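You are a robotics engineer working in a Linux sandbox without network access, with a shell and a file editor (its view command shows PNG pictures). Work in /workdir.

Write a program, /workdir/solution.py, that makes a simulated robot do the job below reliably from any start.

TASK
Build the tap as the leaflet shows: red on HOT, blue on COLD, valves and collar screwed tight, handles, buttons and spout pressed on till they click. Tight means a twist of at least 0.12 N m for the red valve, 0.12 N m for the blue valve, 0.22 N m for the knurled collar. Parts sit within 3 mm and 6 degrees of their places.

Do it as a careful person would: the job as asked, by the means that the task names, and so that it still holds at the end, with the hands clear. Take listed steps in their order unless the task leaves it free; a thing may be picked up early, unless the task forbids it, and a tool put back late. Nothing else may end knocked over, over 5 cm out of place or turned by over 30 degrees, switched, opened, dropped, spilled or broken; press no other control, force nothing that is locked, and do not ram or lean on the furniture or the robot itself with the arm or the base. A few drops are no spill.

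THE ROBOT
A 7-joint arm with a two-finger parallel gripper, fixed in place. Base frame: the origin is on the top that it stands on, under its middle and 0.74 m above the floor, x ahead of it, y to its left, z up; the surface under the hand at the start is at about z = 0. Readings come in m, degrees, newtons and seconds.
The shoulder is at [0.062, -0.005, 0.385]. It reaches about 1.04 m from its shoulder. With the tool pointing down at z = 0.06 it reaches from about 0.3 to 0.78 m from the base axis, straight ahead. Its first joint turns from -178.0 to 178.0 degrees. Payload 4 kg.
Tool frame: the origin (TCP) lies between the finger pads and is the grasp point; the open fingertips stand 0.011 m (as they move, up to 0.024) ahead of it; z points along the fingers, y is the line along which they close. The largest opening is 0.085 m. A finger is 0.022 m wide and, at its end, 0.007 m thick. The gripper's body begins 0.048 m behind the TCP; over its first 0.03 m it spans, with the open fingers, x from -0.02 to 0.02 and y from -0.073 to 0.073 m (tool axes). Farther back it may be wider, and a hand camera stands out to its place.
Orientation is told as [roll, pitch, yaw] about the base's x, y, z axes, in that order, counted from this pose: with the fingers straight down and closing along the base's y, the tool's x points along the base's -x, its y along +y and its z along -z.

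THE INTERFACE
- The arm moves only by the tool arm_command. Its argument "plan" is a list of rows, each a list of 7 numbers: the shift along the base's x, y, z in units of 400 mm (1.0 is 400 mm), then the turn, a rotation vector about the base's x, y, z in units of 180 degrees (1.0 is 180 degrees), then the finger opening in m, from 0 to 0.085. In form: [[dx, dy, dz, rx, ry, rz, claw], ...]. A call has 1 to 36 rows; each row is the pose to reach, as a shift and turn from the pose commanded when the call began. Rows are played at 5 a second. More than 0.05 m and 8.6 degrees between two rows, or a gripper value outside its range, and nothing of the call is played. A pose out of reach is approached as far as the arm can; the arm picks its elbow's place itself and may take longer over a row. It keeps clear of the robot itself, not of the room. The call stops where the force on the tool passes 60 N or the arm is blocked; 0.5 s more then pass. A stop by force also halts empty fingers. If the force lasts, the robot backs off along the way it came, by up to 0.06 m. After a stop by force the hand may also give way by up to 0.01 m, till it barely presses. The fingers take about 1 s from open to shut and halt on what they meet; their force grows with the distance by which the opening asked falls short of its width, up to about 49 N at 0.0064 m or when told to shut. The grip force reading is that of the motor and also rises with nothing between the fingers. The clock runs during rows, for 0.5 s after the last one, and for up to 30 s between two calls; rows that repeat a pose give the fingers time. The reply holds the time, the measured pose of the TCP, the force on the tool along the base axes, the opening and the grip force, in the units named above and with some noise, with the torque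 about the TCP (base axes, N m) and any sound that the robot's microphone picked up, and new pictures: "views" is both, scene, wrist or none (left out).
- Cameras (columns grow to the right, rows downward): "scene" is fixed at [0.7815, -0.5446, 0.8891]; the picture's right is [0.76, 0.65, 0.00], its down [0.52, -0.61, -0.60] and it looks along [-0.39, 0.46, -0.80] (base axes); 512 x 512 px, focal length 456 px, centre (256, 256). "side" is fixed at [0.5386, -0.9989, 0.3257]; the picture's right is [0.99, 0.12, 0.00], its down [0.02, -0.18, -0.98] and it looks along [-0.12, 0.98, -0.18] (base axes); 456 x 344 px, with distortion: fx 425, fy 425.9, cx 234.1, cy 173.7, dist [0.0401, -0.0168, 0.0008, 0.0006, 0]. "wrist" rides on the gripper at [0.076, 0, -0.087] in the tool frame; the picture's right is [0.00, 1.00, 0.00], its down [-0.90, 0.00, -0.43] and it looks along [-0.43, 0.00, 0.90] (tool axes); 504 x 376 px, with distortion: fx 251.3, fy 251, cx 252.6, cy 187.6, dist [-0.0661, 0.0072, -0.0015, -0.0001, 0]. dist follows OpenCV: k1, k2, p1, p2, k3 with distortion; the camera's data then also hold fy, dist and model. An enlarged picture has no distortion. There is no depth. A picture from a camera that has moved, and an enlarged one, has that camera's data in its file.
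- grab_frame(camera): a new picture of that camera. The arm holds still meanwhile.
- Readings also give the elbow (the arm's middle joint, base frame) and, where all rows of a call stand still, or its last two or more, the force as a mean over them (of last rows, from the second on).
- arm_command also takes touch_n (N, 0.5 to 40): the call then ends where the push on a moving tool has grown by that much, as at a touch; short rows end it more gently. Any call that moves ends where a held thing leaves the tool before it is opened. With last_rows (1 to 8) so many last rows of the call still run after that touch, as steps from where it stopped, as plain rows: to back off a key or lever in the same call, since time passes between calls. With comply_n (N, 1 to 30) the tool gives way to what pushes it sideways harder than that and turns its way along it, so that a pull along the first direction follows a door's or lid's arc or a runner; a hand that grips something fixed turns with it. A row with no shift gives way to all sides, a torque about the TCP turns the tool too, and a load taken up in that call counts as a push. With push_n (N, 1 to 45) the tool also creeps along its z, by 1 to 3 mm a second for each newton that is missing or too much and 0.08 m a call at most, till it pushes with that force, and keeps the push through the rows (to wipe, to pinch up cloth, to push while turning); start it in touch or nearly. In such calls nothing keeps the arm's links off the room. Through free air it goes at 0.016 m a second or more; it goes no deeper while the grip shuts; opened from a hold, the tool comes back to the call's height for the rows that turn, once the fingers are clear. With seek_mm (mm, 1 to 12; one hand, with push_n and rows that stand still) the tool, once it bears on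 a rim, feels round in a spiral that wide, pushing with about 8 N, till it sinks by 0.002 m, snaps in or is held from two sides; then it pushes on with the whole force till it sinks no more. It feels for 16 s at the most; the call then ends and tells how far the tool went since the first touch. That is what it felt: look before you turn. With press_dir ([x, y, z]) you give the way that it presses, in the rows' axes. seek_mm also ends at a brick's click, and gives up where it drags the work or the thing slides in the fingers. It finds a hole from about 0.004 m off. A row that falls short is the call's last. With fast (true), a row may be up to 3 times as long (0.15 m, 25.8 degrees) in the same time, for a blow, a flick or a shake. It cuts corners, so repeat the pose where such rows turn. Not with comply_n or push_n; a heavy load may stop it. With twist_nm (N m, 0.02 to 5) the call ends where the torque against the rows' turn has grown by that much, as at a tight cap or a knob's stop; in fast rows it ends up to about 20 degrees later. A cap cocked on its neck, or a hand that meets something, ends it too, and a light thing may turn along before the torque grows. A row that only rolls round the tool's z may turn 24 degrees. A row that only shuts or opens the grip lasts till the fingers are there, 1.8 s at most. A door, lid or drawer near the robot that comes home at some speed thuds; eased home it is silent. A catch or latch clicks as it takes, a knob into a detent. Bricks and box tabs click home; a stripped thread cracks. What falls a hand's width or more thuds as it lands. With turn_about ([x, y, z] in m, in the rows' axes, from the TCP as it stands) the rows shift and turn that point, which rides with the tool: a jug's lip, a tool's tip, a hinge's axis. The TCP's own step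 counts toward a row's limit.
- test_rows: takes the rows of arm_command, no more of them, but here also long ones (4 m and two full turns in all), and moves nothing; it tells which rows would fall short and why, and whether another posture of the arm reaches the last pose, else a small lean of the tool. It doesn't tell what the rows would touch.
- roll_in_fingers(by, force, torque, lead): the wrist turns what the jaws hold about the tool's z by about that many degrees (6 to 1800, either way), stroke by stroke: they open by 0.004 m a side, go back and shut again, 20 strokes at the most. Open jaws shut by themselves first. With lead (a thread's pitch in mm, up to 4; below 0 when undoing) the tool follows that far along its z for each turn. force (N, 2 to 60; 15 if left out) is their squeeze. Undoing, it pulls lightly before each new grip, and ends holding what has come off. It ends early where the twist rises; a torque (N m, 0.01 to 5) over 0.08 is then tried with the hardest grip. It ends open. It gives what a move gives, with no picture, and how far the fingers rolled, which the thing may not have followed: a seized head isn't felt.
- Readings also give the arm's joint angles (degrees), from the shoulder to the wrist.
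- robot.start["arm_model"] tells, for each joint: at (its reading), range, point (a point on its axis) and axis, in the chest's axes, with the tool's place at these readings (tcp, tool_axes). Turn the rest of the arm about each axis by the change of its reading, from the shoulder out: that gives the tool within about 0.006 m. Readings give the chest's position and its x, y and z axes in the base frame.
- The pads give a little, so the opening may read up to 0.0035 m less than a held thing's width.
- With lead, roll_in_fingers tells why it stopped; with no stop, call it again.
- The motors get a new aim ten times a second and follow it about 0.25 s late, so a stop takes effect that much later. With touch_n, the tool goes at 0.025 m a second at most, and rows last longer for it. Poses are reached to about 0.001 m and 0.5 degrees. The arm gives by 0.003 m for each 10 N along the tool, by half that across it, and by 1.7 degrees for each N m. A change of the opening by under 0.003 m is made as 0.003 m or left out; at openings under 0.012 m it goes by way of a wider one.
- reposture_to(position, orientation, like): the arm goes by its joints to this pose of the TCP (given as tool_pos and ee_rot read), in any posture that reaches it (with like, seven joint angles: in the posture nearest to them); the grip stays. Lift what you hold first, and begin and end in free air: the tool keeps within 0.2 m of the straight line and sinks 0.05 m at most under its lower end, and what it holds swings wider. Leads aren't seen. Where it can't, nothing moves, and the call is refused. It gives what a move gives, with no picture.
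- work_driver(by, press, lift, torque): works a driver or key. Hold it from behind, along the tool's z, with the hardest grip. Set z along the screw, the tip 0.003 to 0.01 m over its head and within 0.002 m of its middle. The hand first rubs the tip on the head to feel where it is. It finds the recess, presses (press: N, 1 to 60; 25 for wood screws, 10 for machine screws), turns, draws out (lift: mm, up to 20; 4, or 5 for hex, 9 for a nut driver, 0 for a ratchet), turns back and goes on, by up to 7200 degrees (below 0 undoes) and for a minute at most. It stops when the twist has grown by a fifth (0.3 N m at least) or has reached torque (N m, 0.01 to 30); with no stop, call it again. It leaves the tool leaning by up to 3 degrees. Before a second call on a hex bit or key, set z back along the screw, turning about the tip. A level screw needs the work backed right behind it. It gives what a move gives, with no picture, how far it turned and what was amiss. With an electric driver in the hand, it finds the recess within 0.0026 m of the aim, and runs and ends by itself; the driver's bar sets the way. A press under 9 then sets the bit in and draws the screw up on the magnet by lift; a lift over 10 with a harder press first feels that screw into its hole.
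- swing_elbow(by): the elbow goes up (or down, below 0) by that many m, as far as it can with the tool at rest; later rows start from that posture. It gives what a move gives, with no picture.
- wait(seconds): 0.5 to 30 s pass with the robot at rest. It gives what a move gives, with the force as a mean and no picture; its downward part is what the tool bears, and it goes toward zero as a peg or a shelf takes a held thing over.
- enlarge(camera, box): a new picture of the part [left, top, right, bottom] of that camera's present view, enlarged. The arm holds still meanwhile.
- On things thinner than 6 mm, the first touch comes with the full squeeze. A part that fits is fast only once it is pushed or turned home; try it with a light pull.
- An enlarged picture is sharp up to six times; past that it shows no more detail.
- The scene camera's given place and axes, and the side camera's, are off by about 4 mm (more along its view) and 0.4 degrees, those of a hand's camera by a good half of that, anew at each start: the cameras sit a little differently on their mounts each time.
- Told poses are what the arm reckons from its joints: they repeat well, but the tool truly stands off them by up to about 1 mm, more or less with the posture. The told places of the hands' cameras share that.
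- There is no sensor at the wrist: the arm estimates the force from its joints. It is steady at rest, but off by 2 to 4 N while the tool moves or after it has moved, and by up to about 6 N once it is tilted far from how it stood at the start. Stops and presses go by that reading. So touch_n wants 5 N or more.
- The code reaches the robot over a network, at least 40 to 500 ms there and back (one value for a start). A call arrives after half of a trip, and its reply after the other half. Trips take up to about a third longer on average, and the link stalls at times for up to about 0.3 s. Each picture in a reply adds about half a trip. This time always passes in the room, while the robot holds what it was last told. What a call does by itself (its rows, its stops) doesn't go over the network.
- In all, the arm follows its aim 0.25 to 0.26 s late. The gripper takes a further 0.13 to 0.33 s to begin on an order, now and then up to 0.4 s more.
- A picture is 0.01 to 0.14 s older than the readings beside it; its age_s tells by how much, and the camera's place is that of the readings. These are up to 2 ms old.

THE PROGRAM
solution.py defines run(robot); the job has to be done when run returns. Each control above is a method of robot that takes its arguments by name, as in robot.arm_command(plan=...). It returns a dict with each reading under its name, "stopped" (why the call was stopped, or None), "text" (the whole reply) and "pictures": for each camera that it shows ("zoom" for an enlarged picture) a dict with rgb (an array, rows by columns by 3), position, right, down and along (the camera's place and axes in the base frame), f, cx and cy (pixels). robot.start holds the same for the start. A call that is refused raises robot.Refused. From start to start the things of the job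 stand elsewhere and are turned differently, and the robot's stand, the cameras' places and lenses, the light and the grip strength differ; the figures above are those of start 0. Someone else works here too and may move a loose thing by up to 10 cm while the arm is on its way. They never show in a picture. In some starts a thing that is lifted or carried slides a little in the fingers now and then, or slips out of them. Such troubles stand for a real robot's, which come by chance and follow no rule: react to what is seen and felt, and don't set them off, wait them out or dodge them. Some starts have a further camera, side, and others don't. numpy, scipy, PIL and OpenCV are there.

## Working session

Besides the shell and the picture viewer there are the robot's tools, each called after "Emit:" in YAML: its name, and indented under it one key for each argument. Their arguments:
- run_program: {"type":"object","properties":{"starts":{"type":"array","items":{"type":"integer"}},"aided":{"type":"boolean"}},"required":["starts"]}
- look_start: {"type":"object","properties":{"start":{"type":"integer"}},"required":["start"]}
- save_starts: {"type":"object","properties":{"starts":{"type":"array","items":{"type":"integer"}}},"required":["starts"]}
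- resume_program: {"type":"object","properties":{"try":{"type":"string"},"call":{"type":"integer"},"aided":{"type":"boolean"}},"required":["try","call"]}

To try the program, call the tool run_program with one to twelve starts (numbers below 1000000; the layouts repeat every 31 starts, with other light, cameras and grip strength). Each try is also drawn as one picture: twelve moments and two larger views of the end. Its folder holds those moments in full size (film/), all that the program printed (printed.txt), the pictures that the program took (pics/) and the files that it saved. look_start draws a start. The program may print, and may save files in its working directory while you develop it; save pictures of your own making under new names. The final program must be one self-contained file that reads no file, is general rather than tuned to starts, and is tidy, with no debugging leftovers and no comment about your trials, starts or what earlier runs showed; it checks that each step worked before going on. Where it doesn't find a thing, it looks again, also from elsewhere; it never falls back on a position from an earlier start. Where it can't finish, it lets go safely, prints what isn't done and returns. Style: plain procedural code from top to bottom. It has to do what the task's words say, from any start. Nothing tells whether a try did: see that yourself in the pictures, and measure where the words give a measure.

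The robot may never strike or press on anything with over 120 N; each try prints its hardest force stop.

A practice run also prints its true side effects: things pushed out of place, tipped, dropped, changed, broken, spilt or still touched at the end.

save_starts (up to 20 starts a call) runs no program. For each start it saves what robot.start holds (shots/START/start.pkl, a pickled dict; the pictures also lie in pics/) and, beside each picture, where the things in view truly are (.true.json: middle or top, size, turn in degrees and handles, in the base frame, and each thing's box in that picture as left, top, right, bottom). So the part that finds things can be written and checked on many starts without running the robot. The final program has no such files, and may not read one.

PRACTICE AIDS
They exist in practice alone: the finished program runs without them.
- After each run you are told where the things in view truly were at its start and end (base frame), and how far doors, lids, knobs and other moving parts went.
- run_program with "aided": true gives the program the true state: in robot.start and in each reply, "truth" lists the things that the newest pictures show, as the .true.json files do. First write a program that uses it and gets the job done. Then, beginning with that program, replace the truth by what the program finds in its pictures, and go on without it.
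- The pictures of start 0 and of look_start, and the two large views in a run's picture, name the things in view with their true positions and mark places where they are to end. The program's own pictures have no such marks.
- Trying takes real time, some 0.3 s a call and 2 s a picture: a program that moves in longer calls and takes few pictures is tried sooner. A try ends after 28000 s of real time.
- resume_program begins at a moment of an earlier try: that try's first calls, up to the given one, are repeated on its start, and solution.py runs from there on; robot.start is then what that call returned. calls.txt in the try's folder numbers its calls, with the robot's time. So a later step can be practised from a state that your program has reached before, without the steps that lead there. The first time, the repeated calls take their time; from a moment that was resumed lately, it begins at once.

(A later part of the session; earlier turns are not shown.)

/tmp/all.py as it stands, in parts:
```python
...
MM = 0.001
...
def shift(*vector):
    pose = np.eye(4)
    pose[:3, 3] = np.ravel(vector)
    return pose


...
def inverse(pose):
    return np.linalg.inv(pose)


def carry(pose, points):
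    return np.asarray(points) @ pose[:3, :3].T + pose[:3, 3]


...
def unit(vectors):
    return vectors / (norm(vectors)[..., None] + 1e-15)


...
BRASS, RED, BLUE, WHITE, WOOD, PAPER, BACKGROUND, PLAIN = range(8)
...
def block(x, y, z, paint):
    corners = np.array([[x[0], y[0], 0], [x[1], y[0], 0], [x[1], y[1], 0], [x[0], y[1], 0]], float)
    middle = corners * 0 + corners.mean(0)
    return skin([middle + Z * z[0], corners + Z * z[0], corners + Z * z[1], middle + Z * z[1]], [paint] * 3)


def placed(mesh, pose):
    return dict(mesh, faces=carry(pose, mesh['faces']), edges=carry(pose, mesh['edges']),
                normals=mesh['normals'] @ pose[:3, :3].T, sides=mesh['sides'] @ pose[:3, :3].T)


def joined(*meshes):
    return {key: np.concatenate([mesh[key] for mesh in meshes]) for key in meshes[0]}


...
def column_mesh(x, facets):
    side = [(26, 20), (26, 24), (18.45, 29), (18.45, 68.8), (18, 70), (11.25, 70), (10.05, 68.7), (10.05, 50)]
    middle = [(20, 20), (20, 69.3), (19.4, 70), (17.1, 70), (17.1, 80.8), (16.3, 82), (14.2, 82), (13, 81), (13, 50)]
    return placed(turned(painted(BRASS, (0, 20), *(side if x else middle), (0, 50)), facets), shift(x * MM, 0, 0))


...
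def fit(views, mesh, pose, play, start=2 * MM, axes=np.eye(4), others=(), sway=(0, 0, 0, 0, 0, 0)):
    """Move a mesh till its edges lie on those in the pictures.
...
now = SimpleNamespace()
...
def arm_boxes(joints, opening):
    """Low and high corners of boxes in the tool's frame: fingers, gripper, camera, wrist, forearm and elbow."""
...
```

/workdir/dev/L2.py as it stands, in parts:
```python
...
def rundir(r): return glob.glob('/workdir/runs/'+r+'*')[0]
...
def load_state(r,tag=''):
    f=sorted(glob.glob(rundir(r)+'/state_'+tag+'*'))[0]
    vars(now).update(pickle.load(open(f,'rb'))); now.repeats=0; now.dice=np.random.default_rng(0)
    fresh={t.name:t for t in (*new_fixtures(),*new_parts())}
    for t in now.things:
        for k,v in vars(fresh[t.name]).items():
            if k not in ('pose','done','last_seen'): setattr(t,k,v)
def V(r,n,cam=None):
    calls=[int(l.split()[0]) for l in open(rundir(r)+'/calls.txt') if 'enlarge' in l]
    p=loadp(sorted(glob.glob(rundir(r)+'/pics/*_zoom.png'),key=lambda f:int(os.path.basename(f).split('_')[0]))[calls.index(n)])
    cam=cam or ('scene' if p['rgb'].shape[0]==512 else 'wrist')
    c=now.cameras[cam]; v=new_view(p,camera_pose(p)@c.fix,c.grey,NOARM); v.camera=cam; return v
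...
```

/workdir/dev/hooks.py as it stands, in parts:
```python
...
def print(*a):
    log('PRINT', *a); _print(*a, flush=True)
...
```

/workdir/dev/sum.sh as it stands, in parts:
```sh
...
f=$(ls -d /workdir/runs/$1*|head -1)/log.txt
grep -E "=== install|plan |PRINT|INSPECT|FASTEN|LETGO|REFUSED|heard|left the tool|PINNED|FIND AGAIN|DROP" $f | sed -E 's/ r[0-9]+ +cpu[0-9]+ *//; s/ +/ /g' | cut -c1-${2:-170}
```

View /tmp/m.png

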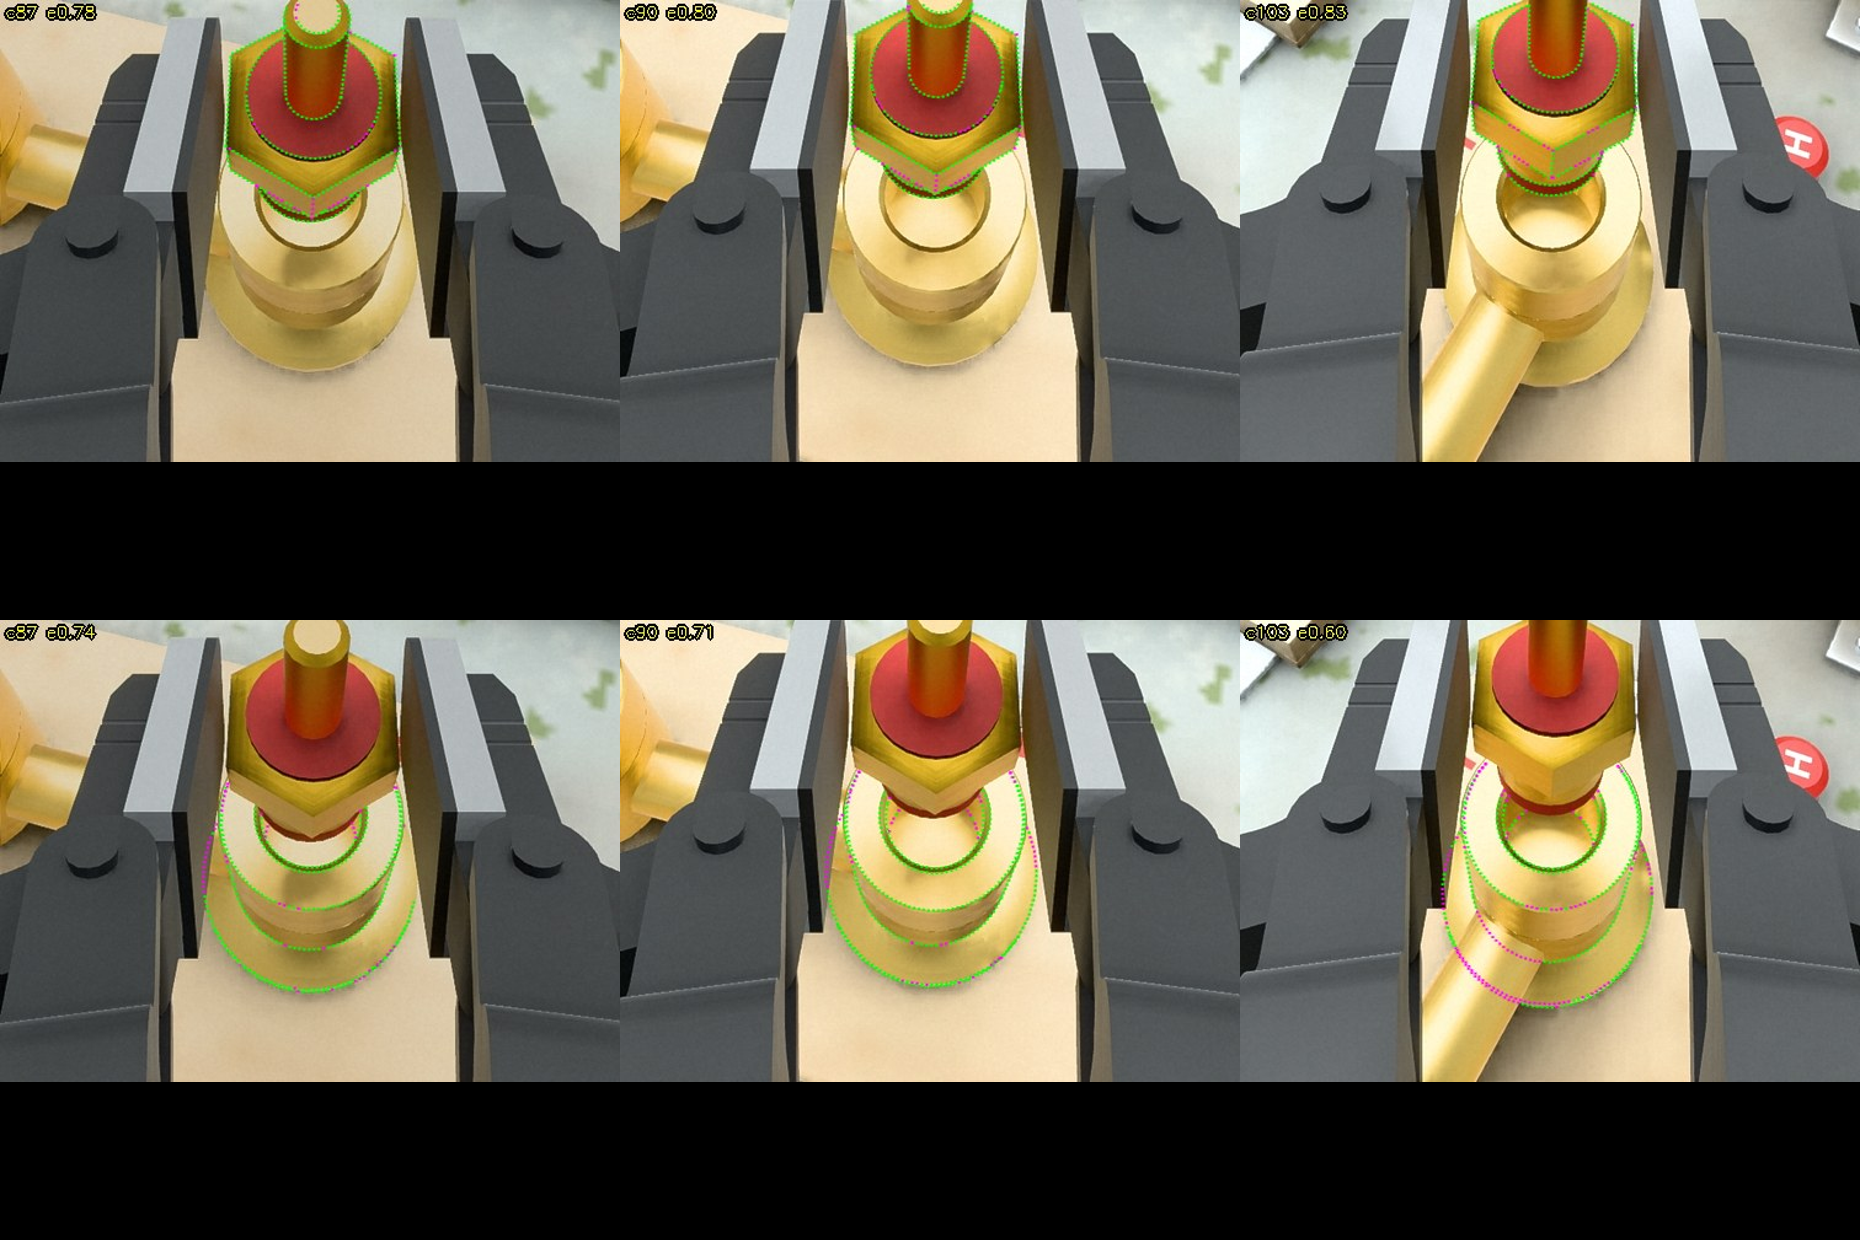

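```bash
cd /workdir && awk '/=== install red valve/,/=== end red valve/' runs/050_start28/log.txt | sed -E 's/ r[0-9]+ +cpu[0-9]+ *//; s/ +/ /g' | grep -v "route\|like wrist\|look \[" | awk '/PINNED/{n++} n>=2' | cut -c1-250 | grep -v "edges 0.[0-2]" | head -70; cat dev/L2.py; sed -n 140,300p src/e_look.py
```

```text
[ 239 c126] PINNED red valve on HOT (array([-171.7, -273.6, 13.7]), '(-144.8 -266.7 10.1 | yaw -75.6 tilt 82.6)') 
[ 239 c126] plan red valve on HOT tool (-184.1 -276.7 30.0 | yaw -165.4 tilt 29.9) camup -0.50 width 0.0277 open 0.0437 J [-37. 56. 0. 92. -45. 45. -47.] 
[ 250 c127] . arm_c 1 (-212.8 -272.7 167.3 | yaw 176.1 tilt 0.3) w43.1 F [1.4 2.2 0.2] J [ -21 42 2 93 -2 45 -114] 
[ 254 c128] . repos 0 (-182.7 -276.7 85.2 | yaw -165.5 tilt 29.8) w43.1 F [ 1.6 -0.3 0.3] J [-37 56 -1 92 -44 44 -48] 
[ 255 c129] . arm_c 1 (-183.9 -276.9 85.0 | yaw -165.5 tilt 29.8) w43.1 F [ 2.5 -0.6 0.4] J [-37 56 0 92 -44 44 -48] 
[ 255 c130] match red valve on HOT 0.77 (-144.8 -266.7 10.1 | yaw -75.6 tilt 82.6)
[ 255 c130] fit #87 c130 edges 0.79 moved [ 0.3 -0.6 0.2] [-0.7 0.7 -0.2]
[ 256 c131] . arm_c 1 (-185.0 -276.7 60.0 | yaw -165.7 tilt 28.8) w43.1 F [ 3.5 0.2 -0.7] J [-37 59 0 91 -45 42 -47] 
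[ 258 c132] . arm_c 6 (-185.1 -276.4 30.5 | yaw -165.7 tilt 28.8) w43.1 F [ 3.4 0.4 -0.9] J [-37 62 -1 91 -46 40 -45] {'touch_n': 12} 
[ 260 c133] . arm_c 1 (-185.1 -276.4 30.8 | yaw -165.7 tilt 28.8) w27.6 F [ 3.2 0.2 -0.6] J [-37 62 -1 91 -46 40 -45] 
[ 261 c134] . arm_c 3 (-184.6 -275.6 85.1 | yaw -165.7 tilt 28.7) w27.6 F [ 3. 0.5 -3.4] J [-36 56 1 92 -44 45 -49] 
[ 265 c135] . arm_c 1 (-184.6 -274.8 124.5 | yaw -165.7 tilt 28.7) w27.6 F [ 2.8 -0.8 -3.1] J [-35 51 2 93 -42 48 -52] 
[ 270 c136] . repos 0 (-111.6 -277.8 89.2 | yaw -153.5 tilt 20.7) w27.6 F [ 2.4 -1.3 -1.7] J [-21 50 0 101 -48 21 -45] 
[ 272 c137] . repos 0 (-69.7 -263.4 88.2 | yaw -144.6 tilt 25.7) w27.6 F [ 2.6 -1.3 -3.3] J [ -6 50 1 108 -54 -6 -38] 
[ 274 c138] . repos 0 (-51.6 -238.7 127.8 | yaw -138.5 tilt 41.8) w27.6 F [ 2.2 -0.3 -1.3] J [ 11 49 2 116 -61 -32 -31] 
[ 276 c139] . repos 0 (-42.4 -96.0 136.2 | yaw -112.7 tilt 45.1) w27.6 F [ 4.7 -0.6 -2.2] J [ 33 48 2 128 -70 -42 -20] 
[ 278 c140] . repos 0 (-78.1 0.7 176.1 | yaw -75.0 tilt 53.0) w27.6 F [ 2.9 -0.6 -2.7] J [ 55 47 1 140 -79 -53 -9] 
[ 279 c141] . arm_c 1 (-93.9 14.7 142.8 | yaw -75.0 tilt 53.1) w27.6 F [ 3. 0.2 -1.1] J [ 57 54 -1 142 -76 -56 -20] 
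[ 279 c142] hold before [-25.4 0. 37.9] [ 0.797 0.003 -0.604]
[ 279 c143] fit #89 c143 edges 0.78 moved [-0.8 0.1 -0.3] [ 1.1 -0.5 -0.2]
[ 279 c143] hold [-26.1 -0.3 37.4] [ 0.798 0.024 -0.602]
[ 279 c143] fit #90 c142 edges 0.81 moved [ 1.9 -2.9 0. ] [0. 0. 0.]
[ 280 c144] . arm_c 1 (-93.6 9.9 143.5 | yaw -73.0 tilt 53.0) w27.6 F [ 2. 0.1 -2.2] J [ 57 54 0 141 -77 -55 -16] 
[ 280 c145] hold before [-26.1 -0.3 37.4] [ 0.798 0.024 -0.602]
[ 280 c146] fit #92 c146 edges 0.80 moved [-0.3 0.2 -0.2] [-0. -0.1 0.1]
[ 280 c146] hold [-26.5 -0.3 37.3] [ 0.797 0.025 -0.604]
[ 280 c146] fit #93 c145 edges 0.78 moved [ 1.6 -3. 0. ] [0. 0. 0.]
[ 281 c147] . arm_c 1 (-93.7 9.6 117.4 | yaw -72.9 tilt 53.1) w27.6 F [ 1.5 0.3 -0.9] J [ 57 59 0 140 -74 -56 -21] 
[ 284 c148] . arm_c 11 (-93.0 10.6 101.8 | yaw -73.0 tilt 53.1) w27.6 F [2.6 1.1 0.3] J [ 57 62 0 139 -73 -57 -24] {'touch_n': 10} >> stopped in row 11: the force on the tool changed by as much as was asked; the commanded pose now lies on the row's l
[ 290 c149] . arm_c 12 (-92.9 10.8 101.6 | yaw -73.5 tilt 53.9) w27.6 F [3.1 1.2 0.1] J [ 58 63 0 138 -74 -57 -24] {'push_n': 12, 'press_dir': [0, 0, -1], 'seek_mm': 4} >> the tool went since the first touch: [-0.0001, 0.0002, -0.0002] | stopped in r
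[ 291 c150] . arm_c 3 (-94.1 10.4 143.2 | yaw -73.5 tilt 52.8) w0.0 F [ 1.8 -0.6 -0.8] J [ 57 54 1 141 -77 -54 -17] >> stopped in row 3: the held thing left the tool; the commanded pose is now the measured one
[ 291 c150] PRINT red valve on HOT: stopped in row 3: the held thing left the tool; the commanded pose is now the measured one
[ 291 c150] PRINT red valve on HOT: it slipped out of the fingers
[ 292 c151] . arm_c 2 (-94.0 10.5 224.0 | yaw -73.3 tilt 52.7) w0.0 F [ 2.3 -0.5 -2. ] J [ 59 36 3 142 -89 -51 4] 
[ 295 c152] . arm_c 1 (-94.3 10.2 223.2 | yaw -73.3 tilt 52.8) w85.0 F [ 2.1 -0.7 -1.2] J [ 59 36 3 142 -89 -51 4] 
[ 295 c152] FIND AGAIN red valve on HOT
[ 295 c152] PIN red valve on HOT [-90. 0. 83.]
[ 298 c153] . repos 0 (63.8 100.7 179.9 | yaw -55.9 tilt 25.7) w85.0 F [ 3.4 -0.8 -2. ] J [ 36 31 2 125 -35 -2 -8] 
[ 301 c154] . repos 0 (-56.4 -20.2 237.0 | yaw -31.7 tilt 0.3) w85.0 F [1.6 1.5 0.6] J [ 13 26 0 108 -1 46 1] 
[ 302 c155] . arm_c 1 (-56.9 -20.5 236.9 | yaw -31.6 tilt 0.3) w85.0 F [1.7 1.7 0.7] J [ 13 26 0 108 -1 46 1] 
[ 309 c157] . repos 0 (-68.9 33.6 236.6 | yaw 58.3 tilt 0.2) w85.0 F [1.4 0.8 0.2] J [ 19 22 0 114 0 44 84] 
[ 310 c158] . arm_c 1 (-69.6 32.7 236.9 | yaw 58.3 tilt 0.2) w85.0 F [1.7 1.4 0.8] J [ 19 22 0 114 0 44 84] 
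[ 310 c159] fit #105 c156 edges 0.77 moved [ 0. -0.1 0.4] [-0.1 0.1 -0.9]
[ 310 c159] PINNED red valve on HOT (array([-90. , -0.1, 81.9]), '(-90.2 -0.1 53.9 | yaw -14.9 tilt 0.2)') 
[ 319 c160] . arm_c 3 (-89.8 -0.1 158.3 | yaw 73.1 tilt 0.3) w85.0 F [ 3.9 -0.1 2. ] J [ 10 32 -4 119 4 29 101] 
[ 319 c161] fit #114 c161 edges 0.70 moved [-0.2 -0.6 0. ] [0. 0. 0.]
[ 319 c161] fit #115 c161 edges 0.81 moved [-0.3 -0.4 1.2] [-0.1 -0.3 0.1]
[ 319 c161] fit #116 c161 edges 0.82 moved [-0.5 -0.1 -1.1] [-0.2 -0.4 0.1]
[ 319 c161] fit #117 c161 edges 0.79 moved [-0.1 -0.7 3.4] [ 0. -0.3 0. ]
[ 319 c161] fit #118 c161 edges 0.75 moved [-0.3 -0.4 1.1] [ -0.1 -0.4 -13.5]
[ 319 c161] fit #119 c161 edges 0.79 moved [-0.4 -0.1 -1.1] [ -0.1 -0.6 -13.5]
[ 319 c161] fit #120 c161 edges 0.52 moved [ 0.1 -0.8 2.7] [ 0.4 -0.4 -6.3]
[ 319 c161] fit #121 c161 edges 0.42 moved [-0.3 -0.3 1.2] [ 0.1 -0.3 -1.2]
[ 319 c161] fit #122 c161 edges 0.43 moved [-0.7 0.4 -0.4] [ 0. -0.4 -0.1]
[ 319 c161] fit #123 c161 edges 0.39 moved [-0.1 -0.7 2.9] [ 0.3 -0.1 -0.1]
[ 319 c161] fit #124 c161 edges 0.75 moved [-0.3 -0.4 1.2] [-0.2 -0.2 13.2]
[ 319 c161] fit #125 c161 edges 0.77 moved [-0.5 -0.1 -1.1] [-0.3 -0.2 13.3]
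[ 319 c161] fit #126 c161 edges 0.49 moved [-0.2 -0.5 2.9] [0.9 0.1 4.9]
[ 319 c161] INSPECT red valve on HOT (-89.9 0.3 55.9 | yaw -14.8 tilt 0.4)
[ 322 c162] . arm_c 1 (-89.6 -0.2 158.9 | yaw 73.4 tilt 0.2) w43.1 F [3.5 0.4 1.4] J [ 10 32 -4 119 4 29 102] 
[ 323 c163] . arm_c 1 (-89.9 -0.1 127.4 | yaw 73.4 tilt 0.3) w43.1 F [2.6 0.3 0.6] J [ 10 36 -4 120 5 24 101] 
[ 324 c164] . arm_c 6 (-89.7 0.2 102.2 | yaw 73.4 tilt 0.2) w43.1 F [ 2.5 0.7 -0.1] J [ 11 40 -3 121 6 20 100] {'touch_n': 12} 
[ 376 c165] . roll_ 0 (-90.0 -1.3 99.0 | yaw -106.8 tilt 0.7) w41.6 F [2.7 0.2 0.8] J [ 28 42 22 121 -39 25 -37] {'by': 720, 'force': 30, 'torque': 0.35, 'lead': 1.5} >> fingers rolled: 720.0 | strokes: 5
[ 418 c166] . roll_ 0 (-90.0 -1.3 98.2 | yaw -108.6 tilt 0.8) w41.2 F [ 2. -1.2 0.4] J [ 26 42 19 121 -34 24 -43] {'by': 720, 'force': 30, 'torque': 0.35, 'lead': 1.5} >> fingers rolled: 343.0 | strokes: 5 | stopped: the twist at the wrist rose to th
[ 430 c167] . roll_ 0 (-90.0 -1.4 98.2 | yaw -108.8 tilt 0.8) w35.9 F [1.7 0.1 0.9] J [ 26 42 19 121 -34 23 -43] {'by': 90, 'force': 30, 'torque': 0.35, 'lead': 1.5} >> fingers rolled: 1.0 | strokes: 2 | stopped: the twist at the wrist rose to the to
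[ 432 c168] . arm_c 2 (-90.3 -1.5 158.6 | yaw -108.8 tilt 0.8) w35.9 F [ 2.1 0.5 -0.5] J [ 31 34 26 120 -28 33 -49] 
[ 432 c168] FASTEN red valve on HOT True (-89.9 0.3 52.0 | yaw -14.8 tilt 0.4)
[ 433 c169] . arm_c 1 (-90.3 -1.5 158.5 | yaw -108.8 tilt 0.8) w50.0 F [ 2.1 0.4 -0.4] J [ 31 34 26 120 -28 33 -49] 
[ 434 c170] . arm_c 1 (-90.3 -0.9 198.4 | yaw -108.9 tilt 0.8) w50.0 F [2.9 0.9 0.3] J [ 35 29 30 118 -24 40 -53] 
[ 436 c171] . repos 0 (-89.3 1.0 157.5 | yaw -78.9 tilt 0.3) w50.0 F [1.2 0. 0.1] J [ 14 32 0 119 0 29 -47] 
import glob,json,sys,os,pickle,re,time
sys.path.insert(0,'/workdir/dev')
src=''.join(open(f).read() for f in sorted(glob.glob('/workdir/src/[a-y]_*.py')))
open('/tmp/all.py','w').write(src); exec(compile(src,'/tmp/all.py','exec'))
from PIL import Image
np.set_printoptions(precision=4,suppress=True,linewidth=200)
NOARM=block((0,1),(0,1),(-900,-899),PLAIN)
def rundir(r): return glob.glob('/workdir/runs/'+r+'*')[0]
def loadp(f):
    p=json.load(open(f.replace('.png','.json'))); p['rgb']=np.array(Image.open(f).convert('RGB')); return p
def load_state(r,tag=''):
    f=sorted(glob.glob(rundir(r)+'/state_'+tag+'*'))[0]
    vars(now).update(pickle.load(open(f,'rb'))); now.repeats=0; now.dice=np.random.default_rng(0)
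    fresh={t.name:t for t in (*new_fixtures(),*new_parts())}
    for t in now.things:
        for k,v in vars(fresh[t.name]).items():
            if k not in ('pose','done','last_seen'): setattr(t,k,v)
def V(r,n,cam=None):
    calls=[int(l.split()[0]) for l in open(rundir(r)+'/calls.txt') if 'enlarge' in l]
    p=loadp(sorted(glob.glob(rundir(r)+'/pics/*_zoom.png'),key=lambda f:int(os.path.basename(f).split('_')[0]))[calls.index(n)])
    cam=cam or ('scene' if p['rgb'].shape[0]==512 else 'wrist')
    c=now.cameras[cam]; v=new_view(p,camera_pose(p)@c.fix,c.grey,NOARM); v.camera=cam; return v
def thing(name): return [t for t in now.things if name in t.name][0]
def overlay(view,meshes,k=1,sp=3,cover=None):
    im=cv2.resize(view.rgb,None,fx=k,fy=k,interpolation=cv2.INTER_CUBIC)
    for m in meshes:
        pts,n=contour(view,m,sp,cover)
        if len(pts)==0: continue
        uv=pixels(view,pts); o,w=edge_offsets(view,uv,n,1.0)
        for (u,v),ww in zip(uv*k,w):
            cv2.circle(im,(int((u-.5)*16),int((v-.5)*16)),8,(0,255,0) if ww>0.4 else (255,0,255),-1,cv2.LINE_AA,4)
    return im
def montage(ims,out='/tmp/a.png',cols=3,labels=None):
    h=max(i.shape[0] for i in ims); w=max(i.shape[1] for i in ims)
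    rows=(len(ims)+cols-1)//cols
    M=np.zeros((rows*h,cols*w,3),np.uint8)
    for k,i in enumerate(ims):
        if labels is not None:
            i=np.ascontiguousarray(i).copy(); cv2.putText(i,str(labels[k]),(4,16),0,0.5,(0,0,0),3); cv2.putText(i,str(labels[k]),(4,16),0,0.5,(255,255,0),1)
        M[(k//cols)*h:(k//cols)*h+i.shape[0],(k%cols)*w:(k%cols)*w+i.shape[1]]=i
    Image.fromarray(M).save(out)
def P(pose):
    pose=inverse(now.tap.pose)@pose
    return '(%.1f %.1f %.1f | yaw %.1f tilt %.1f)' % (*(pose[:3, 3] / MM), heading(pose[:, 0]), angle_between(pose[:3, 2], Z))
def likes(r,word):
    out=[]
    for l in open(glob.glob(rundir(r)+'/log.txt')[0] if glob.glob(rundir(r)+'/log.txt') else rundir(r)+'/printed.txt'):
        m=re.search(r' c(\d+) .* like (\w+) (.*?) ([\d.]+) \(',l)
        if m and word in m[3]: out.append((int(m[1]),m[2],m[3],float(m[4])))
    return out
            break


def on_column(part, point):
    """Whether a point is at or over the top of the column that a part goes on."""
    x, y, z = carry(inverse(now.tap.pose), point)
    return math.hypot(x - part.x, y) < 0.04 and z > 0.06


def inside_tap(part, pose):
    """Whether a pose would have a part within the tap's board, or lower on a column than it can get."""
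    x, y, z = carry(inverse(now.tap.pose), centre_of(part, pose))
    lowest = part.home + middle_of(part.mesh)[2] - 5 * MM if abs(x - part.x) < 0.02 else 0.07
    in_column = math.hypot(wrapped(x, 0.09), y) < 0.02 and z < lowest and part.kind != 'spout'
    return abs(x) < 0.14 and abs(y) < 0.05 and (z < 0.022 or in_column)


def refined(views, part, pose):
    """Likeness and pose of a part that is roughly in that pose in some views."""
    for degrees in (9, 6, 4):
        poses = [turn_about(centre_of(part, pose), axis, degrees) @ pose for axis in (0 * X, X, -X, Y, -Y, Z, -Z)]
        pose = search(views, part.rough, poses, part.step / 2, grid(part.step / 2, part.step, part.step))[0][1]
    return likeness(views, part, pose, [3 * MM] * 3 + [6] * 3, part.step)


def distinct(part, poses):
    """The first few of some poses that are clearly turned differently."""
    axes, chosen = (0, 2) if part.kind == 'spout' else (2,), []
    for pose in poses:
        if all(max(angle_between(pose[:3, axis], other[:3, axis]) for axis in axes) > 33 for other in chosen):
            chosen.append(pose)
    return chosen[:5]


def pin_down(part, point):
    """Measure from two sides a part that lies near a point in any way at all, if it is there."""
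    part.pose, part.last_seen, views, reach = None, point, [], 0.015 + part.size / 4
    spread_fingers(0.085)
    poses = [shift(point) @ attitude for attitude in attitudes(part)]
    for rise in (0, reach):
        if not view_from_above(point, 0.2 + part.size, views):
            return
        view = look('wrist', point, part.size + 0.07)
        views.append(view if on_column(part, point) else without_known(view, (WOOD, PLAIN)))
        matches = search(views, part.rough, poses, 0.6 * part.step, grid(part.step, reach, rise))
        poses = [pose for _, pose in matches if not inside_tap(part, pose)][:100]
    rests = moved_to(point, part.rests + part.tumbles)
    rests = [pose for _, pose in search(views, part.rough, rests, part.step / 2, grid(part.step / 2, reach))]
    fits = ([examine(views, part, [pose], part.step) for pose in distinct(part, rests)]
            + [refined(views, part, pose) for pose in distinct(part, poses)])
    for score, pose in best_first(fits):
        if score > LIKE_ENOUGH and carry(pose, part.points)[:, 2].min() > -5 * MM and not inside_tap(part, pose):
            part.pose = pose
            break


def sightings(camera, part):
    """The two likeliest places for a part in a camera's view, however it may lie."""
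    matches = []
    for close, poses in close_looks(without_known(look(camera), (WOOD, PLAIN)), part, part.rests + part.tumbles):
        matches.append(best_match([without_known(close, (WOOD, PLAIN))], part, poses, part.step / 2, 4 * part.step))
    return [centre_of(part, pose) for score, pose in best_first(matches)[:2] if score > 0.25]


def find_again(part):
    """Look for a part that was dropped or moved; first on its column, if that is where it was last."""
    hint, tried = part.last_seen, []
    if hint is not None and on_column(part, hint):
        pin_down(part, carry(now.tap.pose @ shift(part.x, 0, part.landing), middle_of(part.mesh)))
    for camera in lookouts(hint) if part.pose is None else ():
        for point in sightings(camera, part):
            if part.pose is None and all(norm(point - other) > 0.015 for other in tried):
                tried.append(point)
                pin_down(part, point)
        if part.pose is not None:
            break
    if part.pose is None:
        part.last_seen = hint
        raise Mishap('it was not found')


def find_tap():
    """Find the tap in the scene camera's view and tell its HOT side by the labels; the arm makes way if need be."""
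    tap, labels = now.tap, labels_mesh()
    for side in (None, 0, -60, 60):
        if side is not None:
            move(lifted(now.tool, max(0.4 - now.tool[2, 3], 0)))
            swing(np.array([side, -5, 0, 95, 0, 90, 0]))
        tap.pose = None
        find_in('scene', [tap])
        if tap.pose is not None:
            view = look('scene', centre_of(tap), 0.3)
            ways = [tap.pose, tap.pose @ turn(Z, 180)]
            inks = [ink_share(view, placed(labels, pose)) for pose in ways]
            if max(inks) > 2 * min(inks) + 0.03:
                tap.pose = ways[np.argmax(inks)]
                return
    tap.pose = None
    raise Mishap('the tap was not found')


def correct_camera(views, play, sway, start):
    """Fit the tap and the camera's mount together."""
    told = views[0].pose
    body = body_mesh(32) if views[0].camera == 'wrist' else now.tap.mesh
    now.tap.pose, edges = fit(views, body, now.tap.pose, play, start, others=other_meshes(now.tap), sway=sway)
    camera = now.cameras[views[0].camera]
    camera.fix = camera.fix @ inverse(told) @ views[0].pose
    return edges


def measure_tap():
    """Look at the tap from all round, to learn its place and how the cameras truly sit."""
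    tap, views = now.tap, []
    tap.pose = shift(*tap.pose[:2, 3], 0) @ turn(Z, heading(tap.pose[:, 0]))
    set_fingers(0.085)
    outwards = heading(tap.pose[:3, 3] - SHOULDER)
    for side, tilt in ((-120, 0), (0, 0), (120, 0), (60, -30)):
        options = list(itertools.product((0, -20, 20, -40, 40), (0.16, 0.2, 0.25)))
        go_to_any([hand_pose(carry(tap.pose, (0, 0, 0.06)), outwards + side + more, tilt) @ shift(0, 0, 0.06 - height)
                   for more, height in options], [abs(more) / 10 + 30 * height for more, height in options])
        if not views:
            tap.pose = best_match([look('wrist')], tap, [tap.pose], 1.5 * MM, 0.025)[1]
        views += [look('wrist', carry(tap.pose, (x, 0, 0.05)), 0.085) for x in (-0.09, 0, 0.09)]
    if correct_camera(views, [5 * MM, 5 * MM, 0.3 * MM, 0.03, 0.03, 1], [3 * MM] * 3 + [0.4] * 3, 3 * MM) < 0.3:
        raise Mishap('the tap does not look as it should')
    views = [look('scene', carry(tap.pose, (x, 0, 0.03)), 0.18) for x in (-0.07, 0.07)]
    correct_camera(views, [0] * 6, [6 * MM] * 3 + [0.4] * 3, 8 * MM)


def get_to_know_the_table():
    find_tap()
    find([now.leaflet])
    measure_tap()
    if now.leaflet.pose is not None:
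        score, pose = examine([look('scene')], now.leaflet, [now.leaflet.pose], 0.03)
        if score > LIKE_ENOUGH:
            now.leaflet.pose = pose
    order = ['spout', 'rack', 'handle', 'collar', 'shroud', 'valve', 'button', 'liner']
    wanted = sorted([thing for thing in now.things if thing.kind in order], key=lambda thing: order.index(thing.kind))
    find(wanted)
    if wanted[0].pose is not None:
        now.holder.pose = shift(*wanted[0].pose[:2, 3], 0) @ turn(Z, heading(wanted[0].pose[:, 0]))
```

```bash
cd /workdir && sed -n '/^def fit(/,/^def [a-z_]*(.*/p' src/b_see.py | head -70; cat > /tmp/t.py <<'E'
exec(open('/workdir/dev/L2.py').read())
load_state('050_start28','00')
calls=[l.split() for l in open(rundir('050_start28')+'/calls.txt')]
part=now.parts[0]
for n in (87,90,103,142,145,161):
    # hook counter counts only completed calls
    ks=[int(c[0]) for c in calls if c[3]=='enlarge' and abs(int(c[0])-n)<=6]
    print(n,ks)
E
python /tmp/t.py; grep -c REFUSED runs/050_start28/log.txt
```

```text
def fit(views, mesh, pose, play, start=2 * MM, axes=np.eye(4), others=(), sway=(0, 0, 0, 0, 0, 0)):
    """Move a mesh till its edges lie on those in the pictures.

    play is how far it may be off: three shifts and three turns, along the given axes. sway is the same
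    for the camera on its mount. Returns the pose and the share of the contour that was found.
    """
    scale = np.array([*play, *sway]) * np.tile(np.repeat([1, math.pi / 180], 3), 2)
    middle = middle_of(mesh)
    covers = [joined(view.arm, *others) for view in views]
    moved = np.zeros(12)
    for blur in np.geomspace(start, 0.15 * MM, 6):
        outlines = [contour(view, placed(mesh, pose), 4, cover) for view, cover in zip(views, covers)]
        outlines = [(view, carry(inverse(pose), points), normals)
                    for view, (points, normals) in zip(views, outlines) if len(points) > 10]
        if not outlines:
            return pose, 0.0
        for _ in range(4):
            pivot = carry(pose, middle)
            matrix, target, found = np.eye(12), -moved, []
            for view, points, normals in outlines:
                points = carry(pose, points)
                uv, local = pixels(view, points), carry(inverse(view.pose), points)
                width = max(blur * view.f / local[:, 2].mean(), 1.0)
                offsets, weights = edge_offsets(view, uv, normals, width)
                seen = np.c_[normals * view.f, -((uv - view.centre) * normals).sum(1)] / local[:, 2:]
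                push = seen @ view.pose[:3, :3].T
                rows = np.c_[push @ axes[:3, :3], np.cross(points - pivot, push) @ axes[:3, :3],
                             -seen, -np.cross(local, seen)] * scale / width
                matrix = matrix + 0.1 * (rows.T * weights) @ rows
                target = target + 0.1 * (rows.T * weights) @ offsets / width
                found.append(weights)
            step = np.linalg.solve(matrix, target)
            moved = moved + step
            slide, spin, camera_slide, camera_spin = (step * scale).reshape(4, 3)
            pose = shift(axes[:3, :3] @ slide) @ turn_about(pivot, axes[:3, :3] @ spin, 180 / math.pi) @ pose
            for view in views:
                view.pose = view.pose @ shift(camera_slide) @ turn(camera_spin, 180 / math.pi)
    return pose, float(np.concatenate(found).mean())


def new_view(picture, pose, grey, arm):
87 [87, 88, 90, 91]
90 [87, 88, 90, 91]
103 [97, 98, 103, 104]
142 [142, 143, 145, 146]
145 [142, 143, 145, 146]
161 [156, 159, 161]
0
```

```bash
cd /workdir && cat > /tmp/t.py <<'E'
exec(open('/workdir/dev/L2.py').read())
R='050_start28'
load_state(R,'00')
part=now.parts[0]
cam=now.cameras['wrist']
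def VV(n,width):
    v=V(R,n)
    tool=v.pose@inverse(cam.mount@cam.fix)
    boxes=arm_boxes(now.joints,width)[:9]/MM
    arm=placed(joined(*[block(*box.T,PLAIN) for box in boxes]),tool)
    v.arm=arm; return v,tool
for n,h in ((87,([-27.6,1,33.4],)),(90,0),(103,0),(142,0),(145,0)):
    v,tool=VV(n,0.0276)
    # held valve as cover: roughly
    c=carry(now.tap.pose,(part.x,0,0.06))
    held=placed(part.rough, shift(0,0,0.04)@now.tap.pose@shift(part.x,0,0.058))
    stack=column_mesh(part.x/MM,32)
    ray=unit(c-v.pose[:3,3])
    for zp in (0.1,1,3):
        pose,e=fit([v],stack,now.tap.pose,[3*MM if zp>1 else MM]*2+[zp*MM,0,0,0],1.5*MM,others=[held])
        d=(carry(pose,(part.x,0,0.06))-c)/MM
        print(n,zp,'edges %.2f'%e,np.round(d,1),'in camera axes',np.round(v.pose[:3,:3].T@d,1),'ray',np.round(ray,2),np.round(v.pose[:3,:3].T@ray,2))
E
python /tmp/t.py; grep -h "camera wrist" runs/04[4-9]*/log.txt runs/050*/log.txt runs/038*/log.txt| sed -E 's/.*camera wrist//' | cut -c1-150
```

```text
87 0.1 edges 0.73 [ 2.  -2.9  0. ] in camera axes [ 1.5 -2.6  1.8] ray [ 0.23 -0.13 -0.97] [-0.01  0.33  0.94]
87 1 edges 0.77 [ 1.9 -2.8  1.2] in camera axes [ 1.5 -3.2  0.7] ray [ 0.23 -0.13 -0.97] [-0.01  0.33  0.94]
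87 3 edges 0.78 [ 1.8 -2.7  1.7] in camera axes [ 1.5 -3.4  0.3] ray [ 0.23 -0.13 -0.97] [-0.01  0.33  0.94]
90 0.1 edges 0.75 [ 2.  -2.9  0. ] in camera axes [ 1.5 -2.7  1.8] ray [ 0.2  -0.12 -0.97] [-0.01  0.36  0.93]
90 1 edges 0.81 [ 1.8 -2.8  1.4] in camera axes [ 1.5 -3.3  0.5] ray [ 0.2  -0.12 -0.97] [-0.01  0.36  0.93]
90 3 edges 0.81 [ 1.8 -2.8  2.1] in camera axes [ 1.5 -3.6 -0.1] ray [ 0.2  -0.12 -0.97] [-0.01  0.36  0.93]
103 0.1 edges 0.62 [-2.  -3.2  0. ] in camera axes [ 1.2 -2.7  2.3] ray [-0.09 -0.3  -0.95] [-0.01  0.38  0.92]
103 1 edges 0.69 [-1.9 -2.8  1.6] in camera axes [ 1.2 -3.5  0.9] ray [-0.09 -0.3  -0.95] [-0.01  0.38  0.92]
103 3 edges 0.69 [-1.8 -2.7  2. ] in camera axes [ 1.2 -3.7  0.5] ray [-0.09 -0.3  -0.95] [-0.01  0.38  0.92]
142 0.1 edges 0.78 [ 1.9 -2.9  0. ] in camera axes [ 1.6 -2.7  1.4] ray [ 0.16 -0.09 -0.98] [-0.    0.29  0.96]
142 1 edges 0.79 [ 1.9 -2.9  0.4] in camera axes [ 1.6 -2.9  1.1] ray [ 0.16 -0.09 -0.98] [-0.    0.29  0.96]
142 3 edges 0.80 [ 1.9 -2.9  0.5] in camera axes [ 1.6 -3.   0.9] ray [ 0.16 -0.09 -0.98] [-0.    0.29  0.96]
145 0.1 edges 0.80 [ 1.6 -3.   0. ] in camera axes [ 1.8 -2.6  1.4] ray [ 0.13 -0.09 -0.99] [-0.02  0.31  0.95]
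145 1 edges 0.81 [ 1.6 -3.   0.6] in camera axes [ 1.8 -2.8  0.9] ray [ 0.13 -0.09 -0.99] [-0.02  0.31  0.95]
145 3 edges 0.81 [ 1.6 -3.   0.9] in camera axes [ 1.8 -2.9  0.5] ray [ 0.13 -0.09 -0.99] [-0.02  0.31  0.95]
 [ 0.902  -0.4505 -2.1335] [ 0.0348  0.0687 -0.079 ] tap [ 0.5015  0.0625 -0.0006] -135.0304836427158 [ 0.0004 -0.0004  1.    ]
 [-2.6461 -0.898   2.742 ] [-0.1734  0.0344  0.2899] tap [ 0.5579 -0.2185 -0.0005] 134.95493271045706 [0.     0.0003 1.    ]
 [ 0.8136 -0.3566  0.906 ] [-0.1536 -0.2502  0.1692] tap [ 0.4874  0.0789 -0.0008] 44.7941447911874 [-0.0011 -0.0012  1.    ]
 [-2.4087  0.0319  0.6253] [ 0.0435  0.1194 -0.2853] tap [ 0.5737  0.1349 -0.0001] -134.8019768347203 [-0.0005 -0.0008  1.    ]
 [ 3.5394 -0.5223  2.0778] [-0.1366 -0.0546  0.2275] tap [ 0.5037 -0.0635 -0.0007] -45.197857228730534 [-0.0004  0.0003  1.    ]
 [ 1.4189  1.1886 -0.4762] [ 0.0826  0.0519 -0.406 ] tap [ 0.5581 -0.2922 -0.0005] 135.01045004826247 [0.0001 0.0004 1.    ]
 [-0.0265  1.301  -0.9885] [ 0.0265  0.3927 -0.3187] tap [0.5245 0.1841 0.0001] 45.33784603827099 [0.0001 0.0002 1.    ]
 [ 0.3267 -1.665  -1.7376] [ 0.1335  0.3068 -0.0833] tap [ 0.5996  0.2089 -0.0002] 0.16771191695334323 [ 0.     -0.0001  1.    ]
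 [1.2395 1.7747 1.8798] [0.0841 0.1121 0.0462] tap [ 0.5582 -0.2912 -0.0011] 135.01802450212045 [0.0007 0.0002 1.    ]
 [-0.7515 -0.6773 -0.5814] [ 0.0602 -0.082  -0.1115] tap [ 0.4864  0.1479 -0.0001] 45.03306342780877 [0.0013 0.001  1.    ]
 [0.8335 1.3925 0.0876] [-0.214  -0.0677 -0.2554] tap [ 0.4884  0.2193 -0.0001] 45.253448291976184 [-0.0012 -0.0011  1.    ]
 [1.4078 1.9531 2.9934] [ 0.1884 -0.0417  0.0384] tap [ 0.5005 -0.0634  0.0002] -44.92287595850176 [ 0.0004 -0.      1.    ]
 [ 0.6467 -1.6956  0.3473] [0.0757 0.0225 0.4062] tap [ 0.3989  0.3103 -0.0003] -0.1880834731167397 [-0.      0.0002  1.    ]
 [-1.0453 -0.9917  1.6729] [ 0.1502  0.0257 -0.1287] tap [ 0.4523  0.0444 -0.0006] 45.286967798203264 [ 0.     -0.0008  1.    ]
 [ 1.4451 -1.5435 -0.3339] [-0.0499 -0.4874  0.6246] tap [ 0.5222  0.1133 -0.0001] 44.31918069104603 [0.0003 0.0002 1.    ]
 [-1.8502 -0.5172 -0.5686] [ 0.0149  0.1284 -0.1588] tap [ 0.3998  0.211  -0.0001] 0.24994354086810705 [0.001  0.0001 1.    ]
 [ 0.0848 -0.3368  3.9859] [-0.077  -0.1566 -0.152 ] tap [ 0.5007  0.0645 -0.0006] -134.9033739209549 [0.0003 0.0001 1.    ]
 [-0.3097 -0.3013  0.5398] [-0.1389  0.0312 -0.1503] tap [ 0.5575 -0.2205 -0.0003] 135.1937336604937 [ 0.0009 -0.0004  1.    ]
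 [ 1.177   0.6201 -3.746 ] [0.0854 0.1665 0.0076] tap [ 0.5015 -0.0652  0.    ] -45.036551676220334 [-0.0007  0.0007  1.    ]
 [-0.2376  3.3628 -1.3053] [-0.1039 -0.2594  0.1681] tap [0.5233 0.1128 0.0007] 44.726339149706405 [0.0005 0.0007 1.    ]
 [-1.4319 -1.0474 -6.6196] [0.2875 0.0548 0.0491] tap [ 0.5014 -0.0628 -0.0004] -44.94202381275278 [-0.      0.0001  1.    ]
 [ 0.8153 -0.7461  0.9941] [-0.2695  0.3585 -0.369 ] tap [ 0.5021 -0.0654  0.0003] -44.62456222391014 [ 0.0011 -0.0005  1.    ]
 [-0.2916  0.2191 -1.6374] [-0.1706 -0.0102 -0.0489] tap [ 0.5006 -0.0632 -0.0001] -44.906313427783964 [ 0.001  -0.0006  1.    ]
 [ 1.3704  0.4275 -3.2464] [ 0.1301  0.1527 -0.1997] tap [ 0.5016 -0.0653 -0.0007] -44.83432429170409 [-0.0004  0.0005  1.    ]
 [-1.2636 -1.4276 -6.2359] [ 0.2689  0.0238 -0.0157] tap [ 0.5013 -0.0628 -0.001 ] -44.874596135317134 [ 0. -0.  1.]
 [ 1.0506 -0.5441  0.8154] [-0.2683  0.3193 -0.404 ] tap [ 0.5021 -0.0655  0.0004] -44.599659498843735 [ 0.0009 -0.0004  1.    ]
 [ 0.3959 -1.9186  5.3158] [-0.0223  0.0444  0.5562] tap [ 0.6013  0.2091 -0.0014] -0.5969808363723894 [-0.0009 -0.0004  1.    ]
 [-0.8465 -2.4454  5.0242] [-0.0659  0.181  -0.2382] tap [ 0.4868  0.1488 -0.0007] 44.95186505433371 [-0.0014 -0.0012  1.    ]
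 [ 0.0315  0.3144 -1.7556] [-0.0958  0.0678  0.1645] tap [ 0.5018 -0.0621 -0.0004] -45.116647259304074 [ 0.0003 -0.0003  1.    ]
 [-0.0544 -2.7338  0.1862] [-0.1929  0.2479 -0.2997] tap [0.3991 0.3101 0.0002] 0.20064604685878176 [-0.0005  0.0004  1.    ]
 [1.1277 1.0082 0.3806] [-0.127  -0.0264  0.2092] tap [ 0.4526  0.0442 -0.    ] 44.969409109392174 [0.0008 0.0003 1.    ]
 [-1.4945 -1.3307  2.8138] [ 0.0327  0.0614 -0.3662] tap [ 0.5238  0.1121 -0.0003] 45.37074150945265 [-0.0001  0.      1.    ]
 [-0.4208  0.6319  2.9039] [-0.0017  0.0579 -0.0849] tap [ 0.4001  0.2087 -0.0008] -0.0434437074991056 [ 0.0011 -0.0001  1.    ]
 [ 2.8808 -2.9185 -0.0827] [-0.1571 -0.1357  0.3769] tap [ 0.5023  0.0641 -0.0008] -135.23990206874072 [0.0006 0.0007 1.    ]
 [-3.2154 -2.189  -2.8496] [-0.0087 -0.1239  0.1635] tap [ 0.5604 -0.2201 -0.0004] 135.0032671951723 [-0.0005  0.0006  1.    ]
 [ 1.4773  0.4477 -0.0604] [-0.2378 -0.0469 -0.0079] tap [ 0.4864  0.0778 -0.0001] 44.862110436404244 [0.001  0.0003 1.    ]
 [-3.7794  0.2423 -2.93  ] [ 0.1091  0.1864 -0.403 ] tap [ 0.5729  0.1358 -0.0009] -134.26865563327763 [ 0.0003 -0.0006  1.    ]
 [ 3.044  -0.0754  1.1595] [ 0.0185 -0.0221 -0.2278] tap [ 0.5028 -0.0643  0.    ] -44.97490003057701 [-0.0002  0.0006  1.    ]
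 [-0.0459 -0.7647  3.8106] [ 0.1237 -0.2551  0.0652] tap [ 0.5588 -0.2894 -0.0001] 135.04776453900345 [0.0003 0.0001 1.    ]
 [-0.6716  1.4994 -5.3711] [-0.2265 -0.1068  0.2876] tap [ 0.5218  0.1843 -0.0007] 44.89873906930188 [0.0009 0.0009 1.    ]
```

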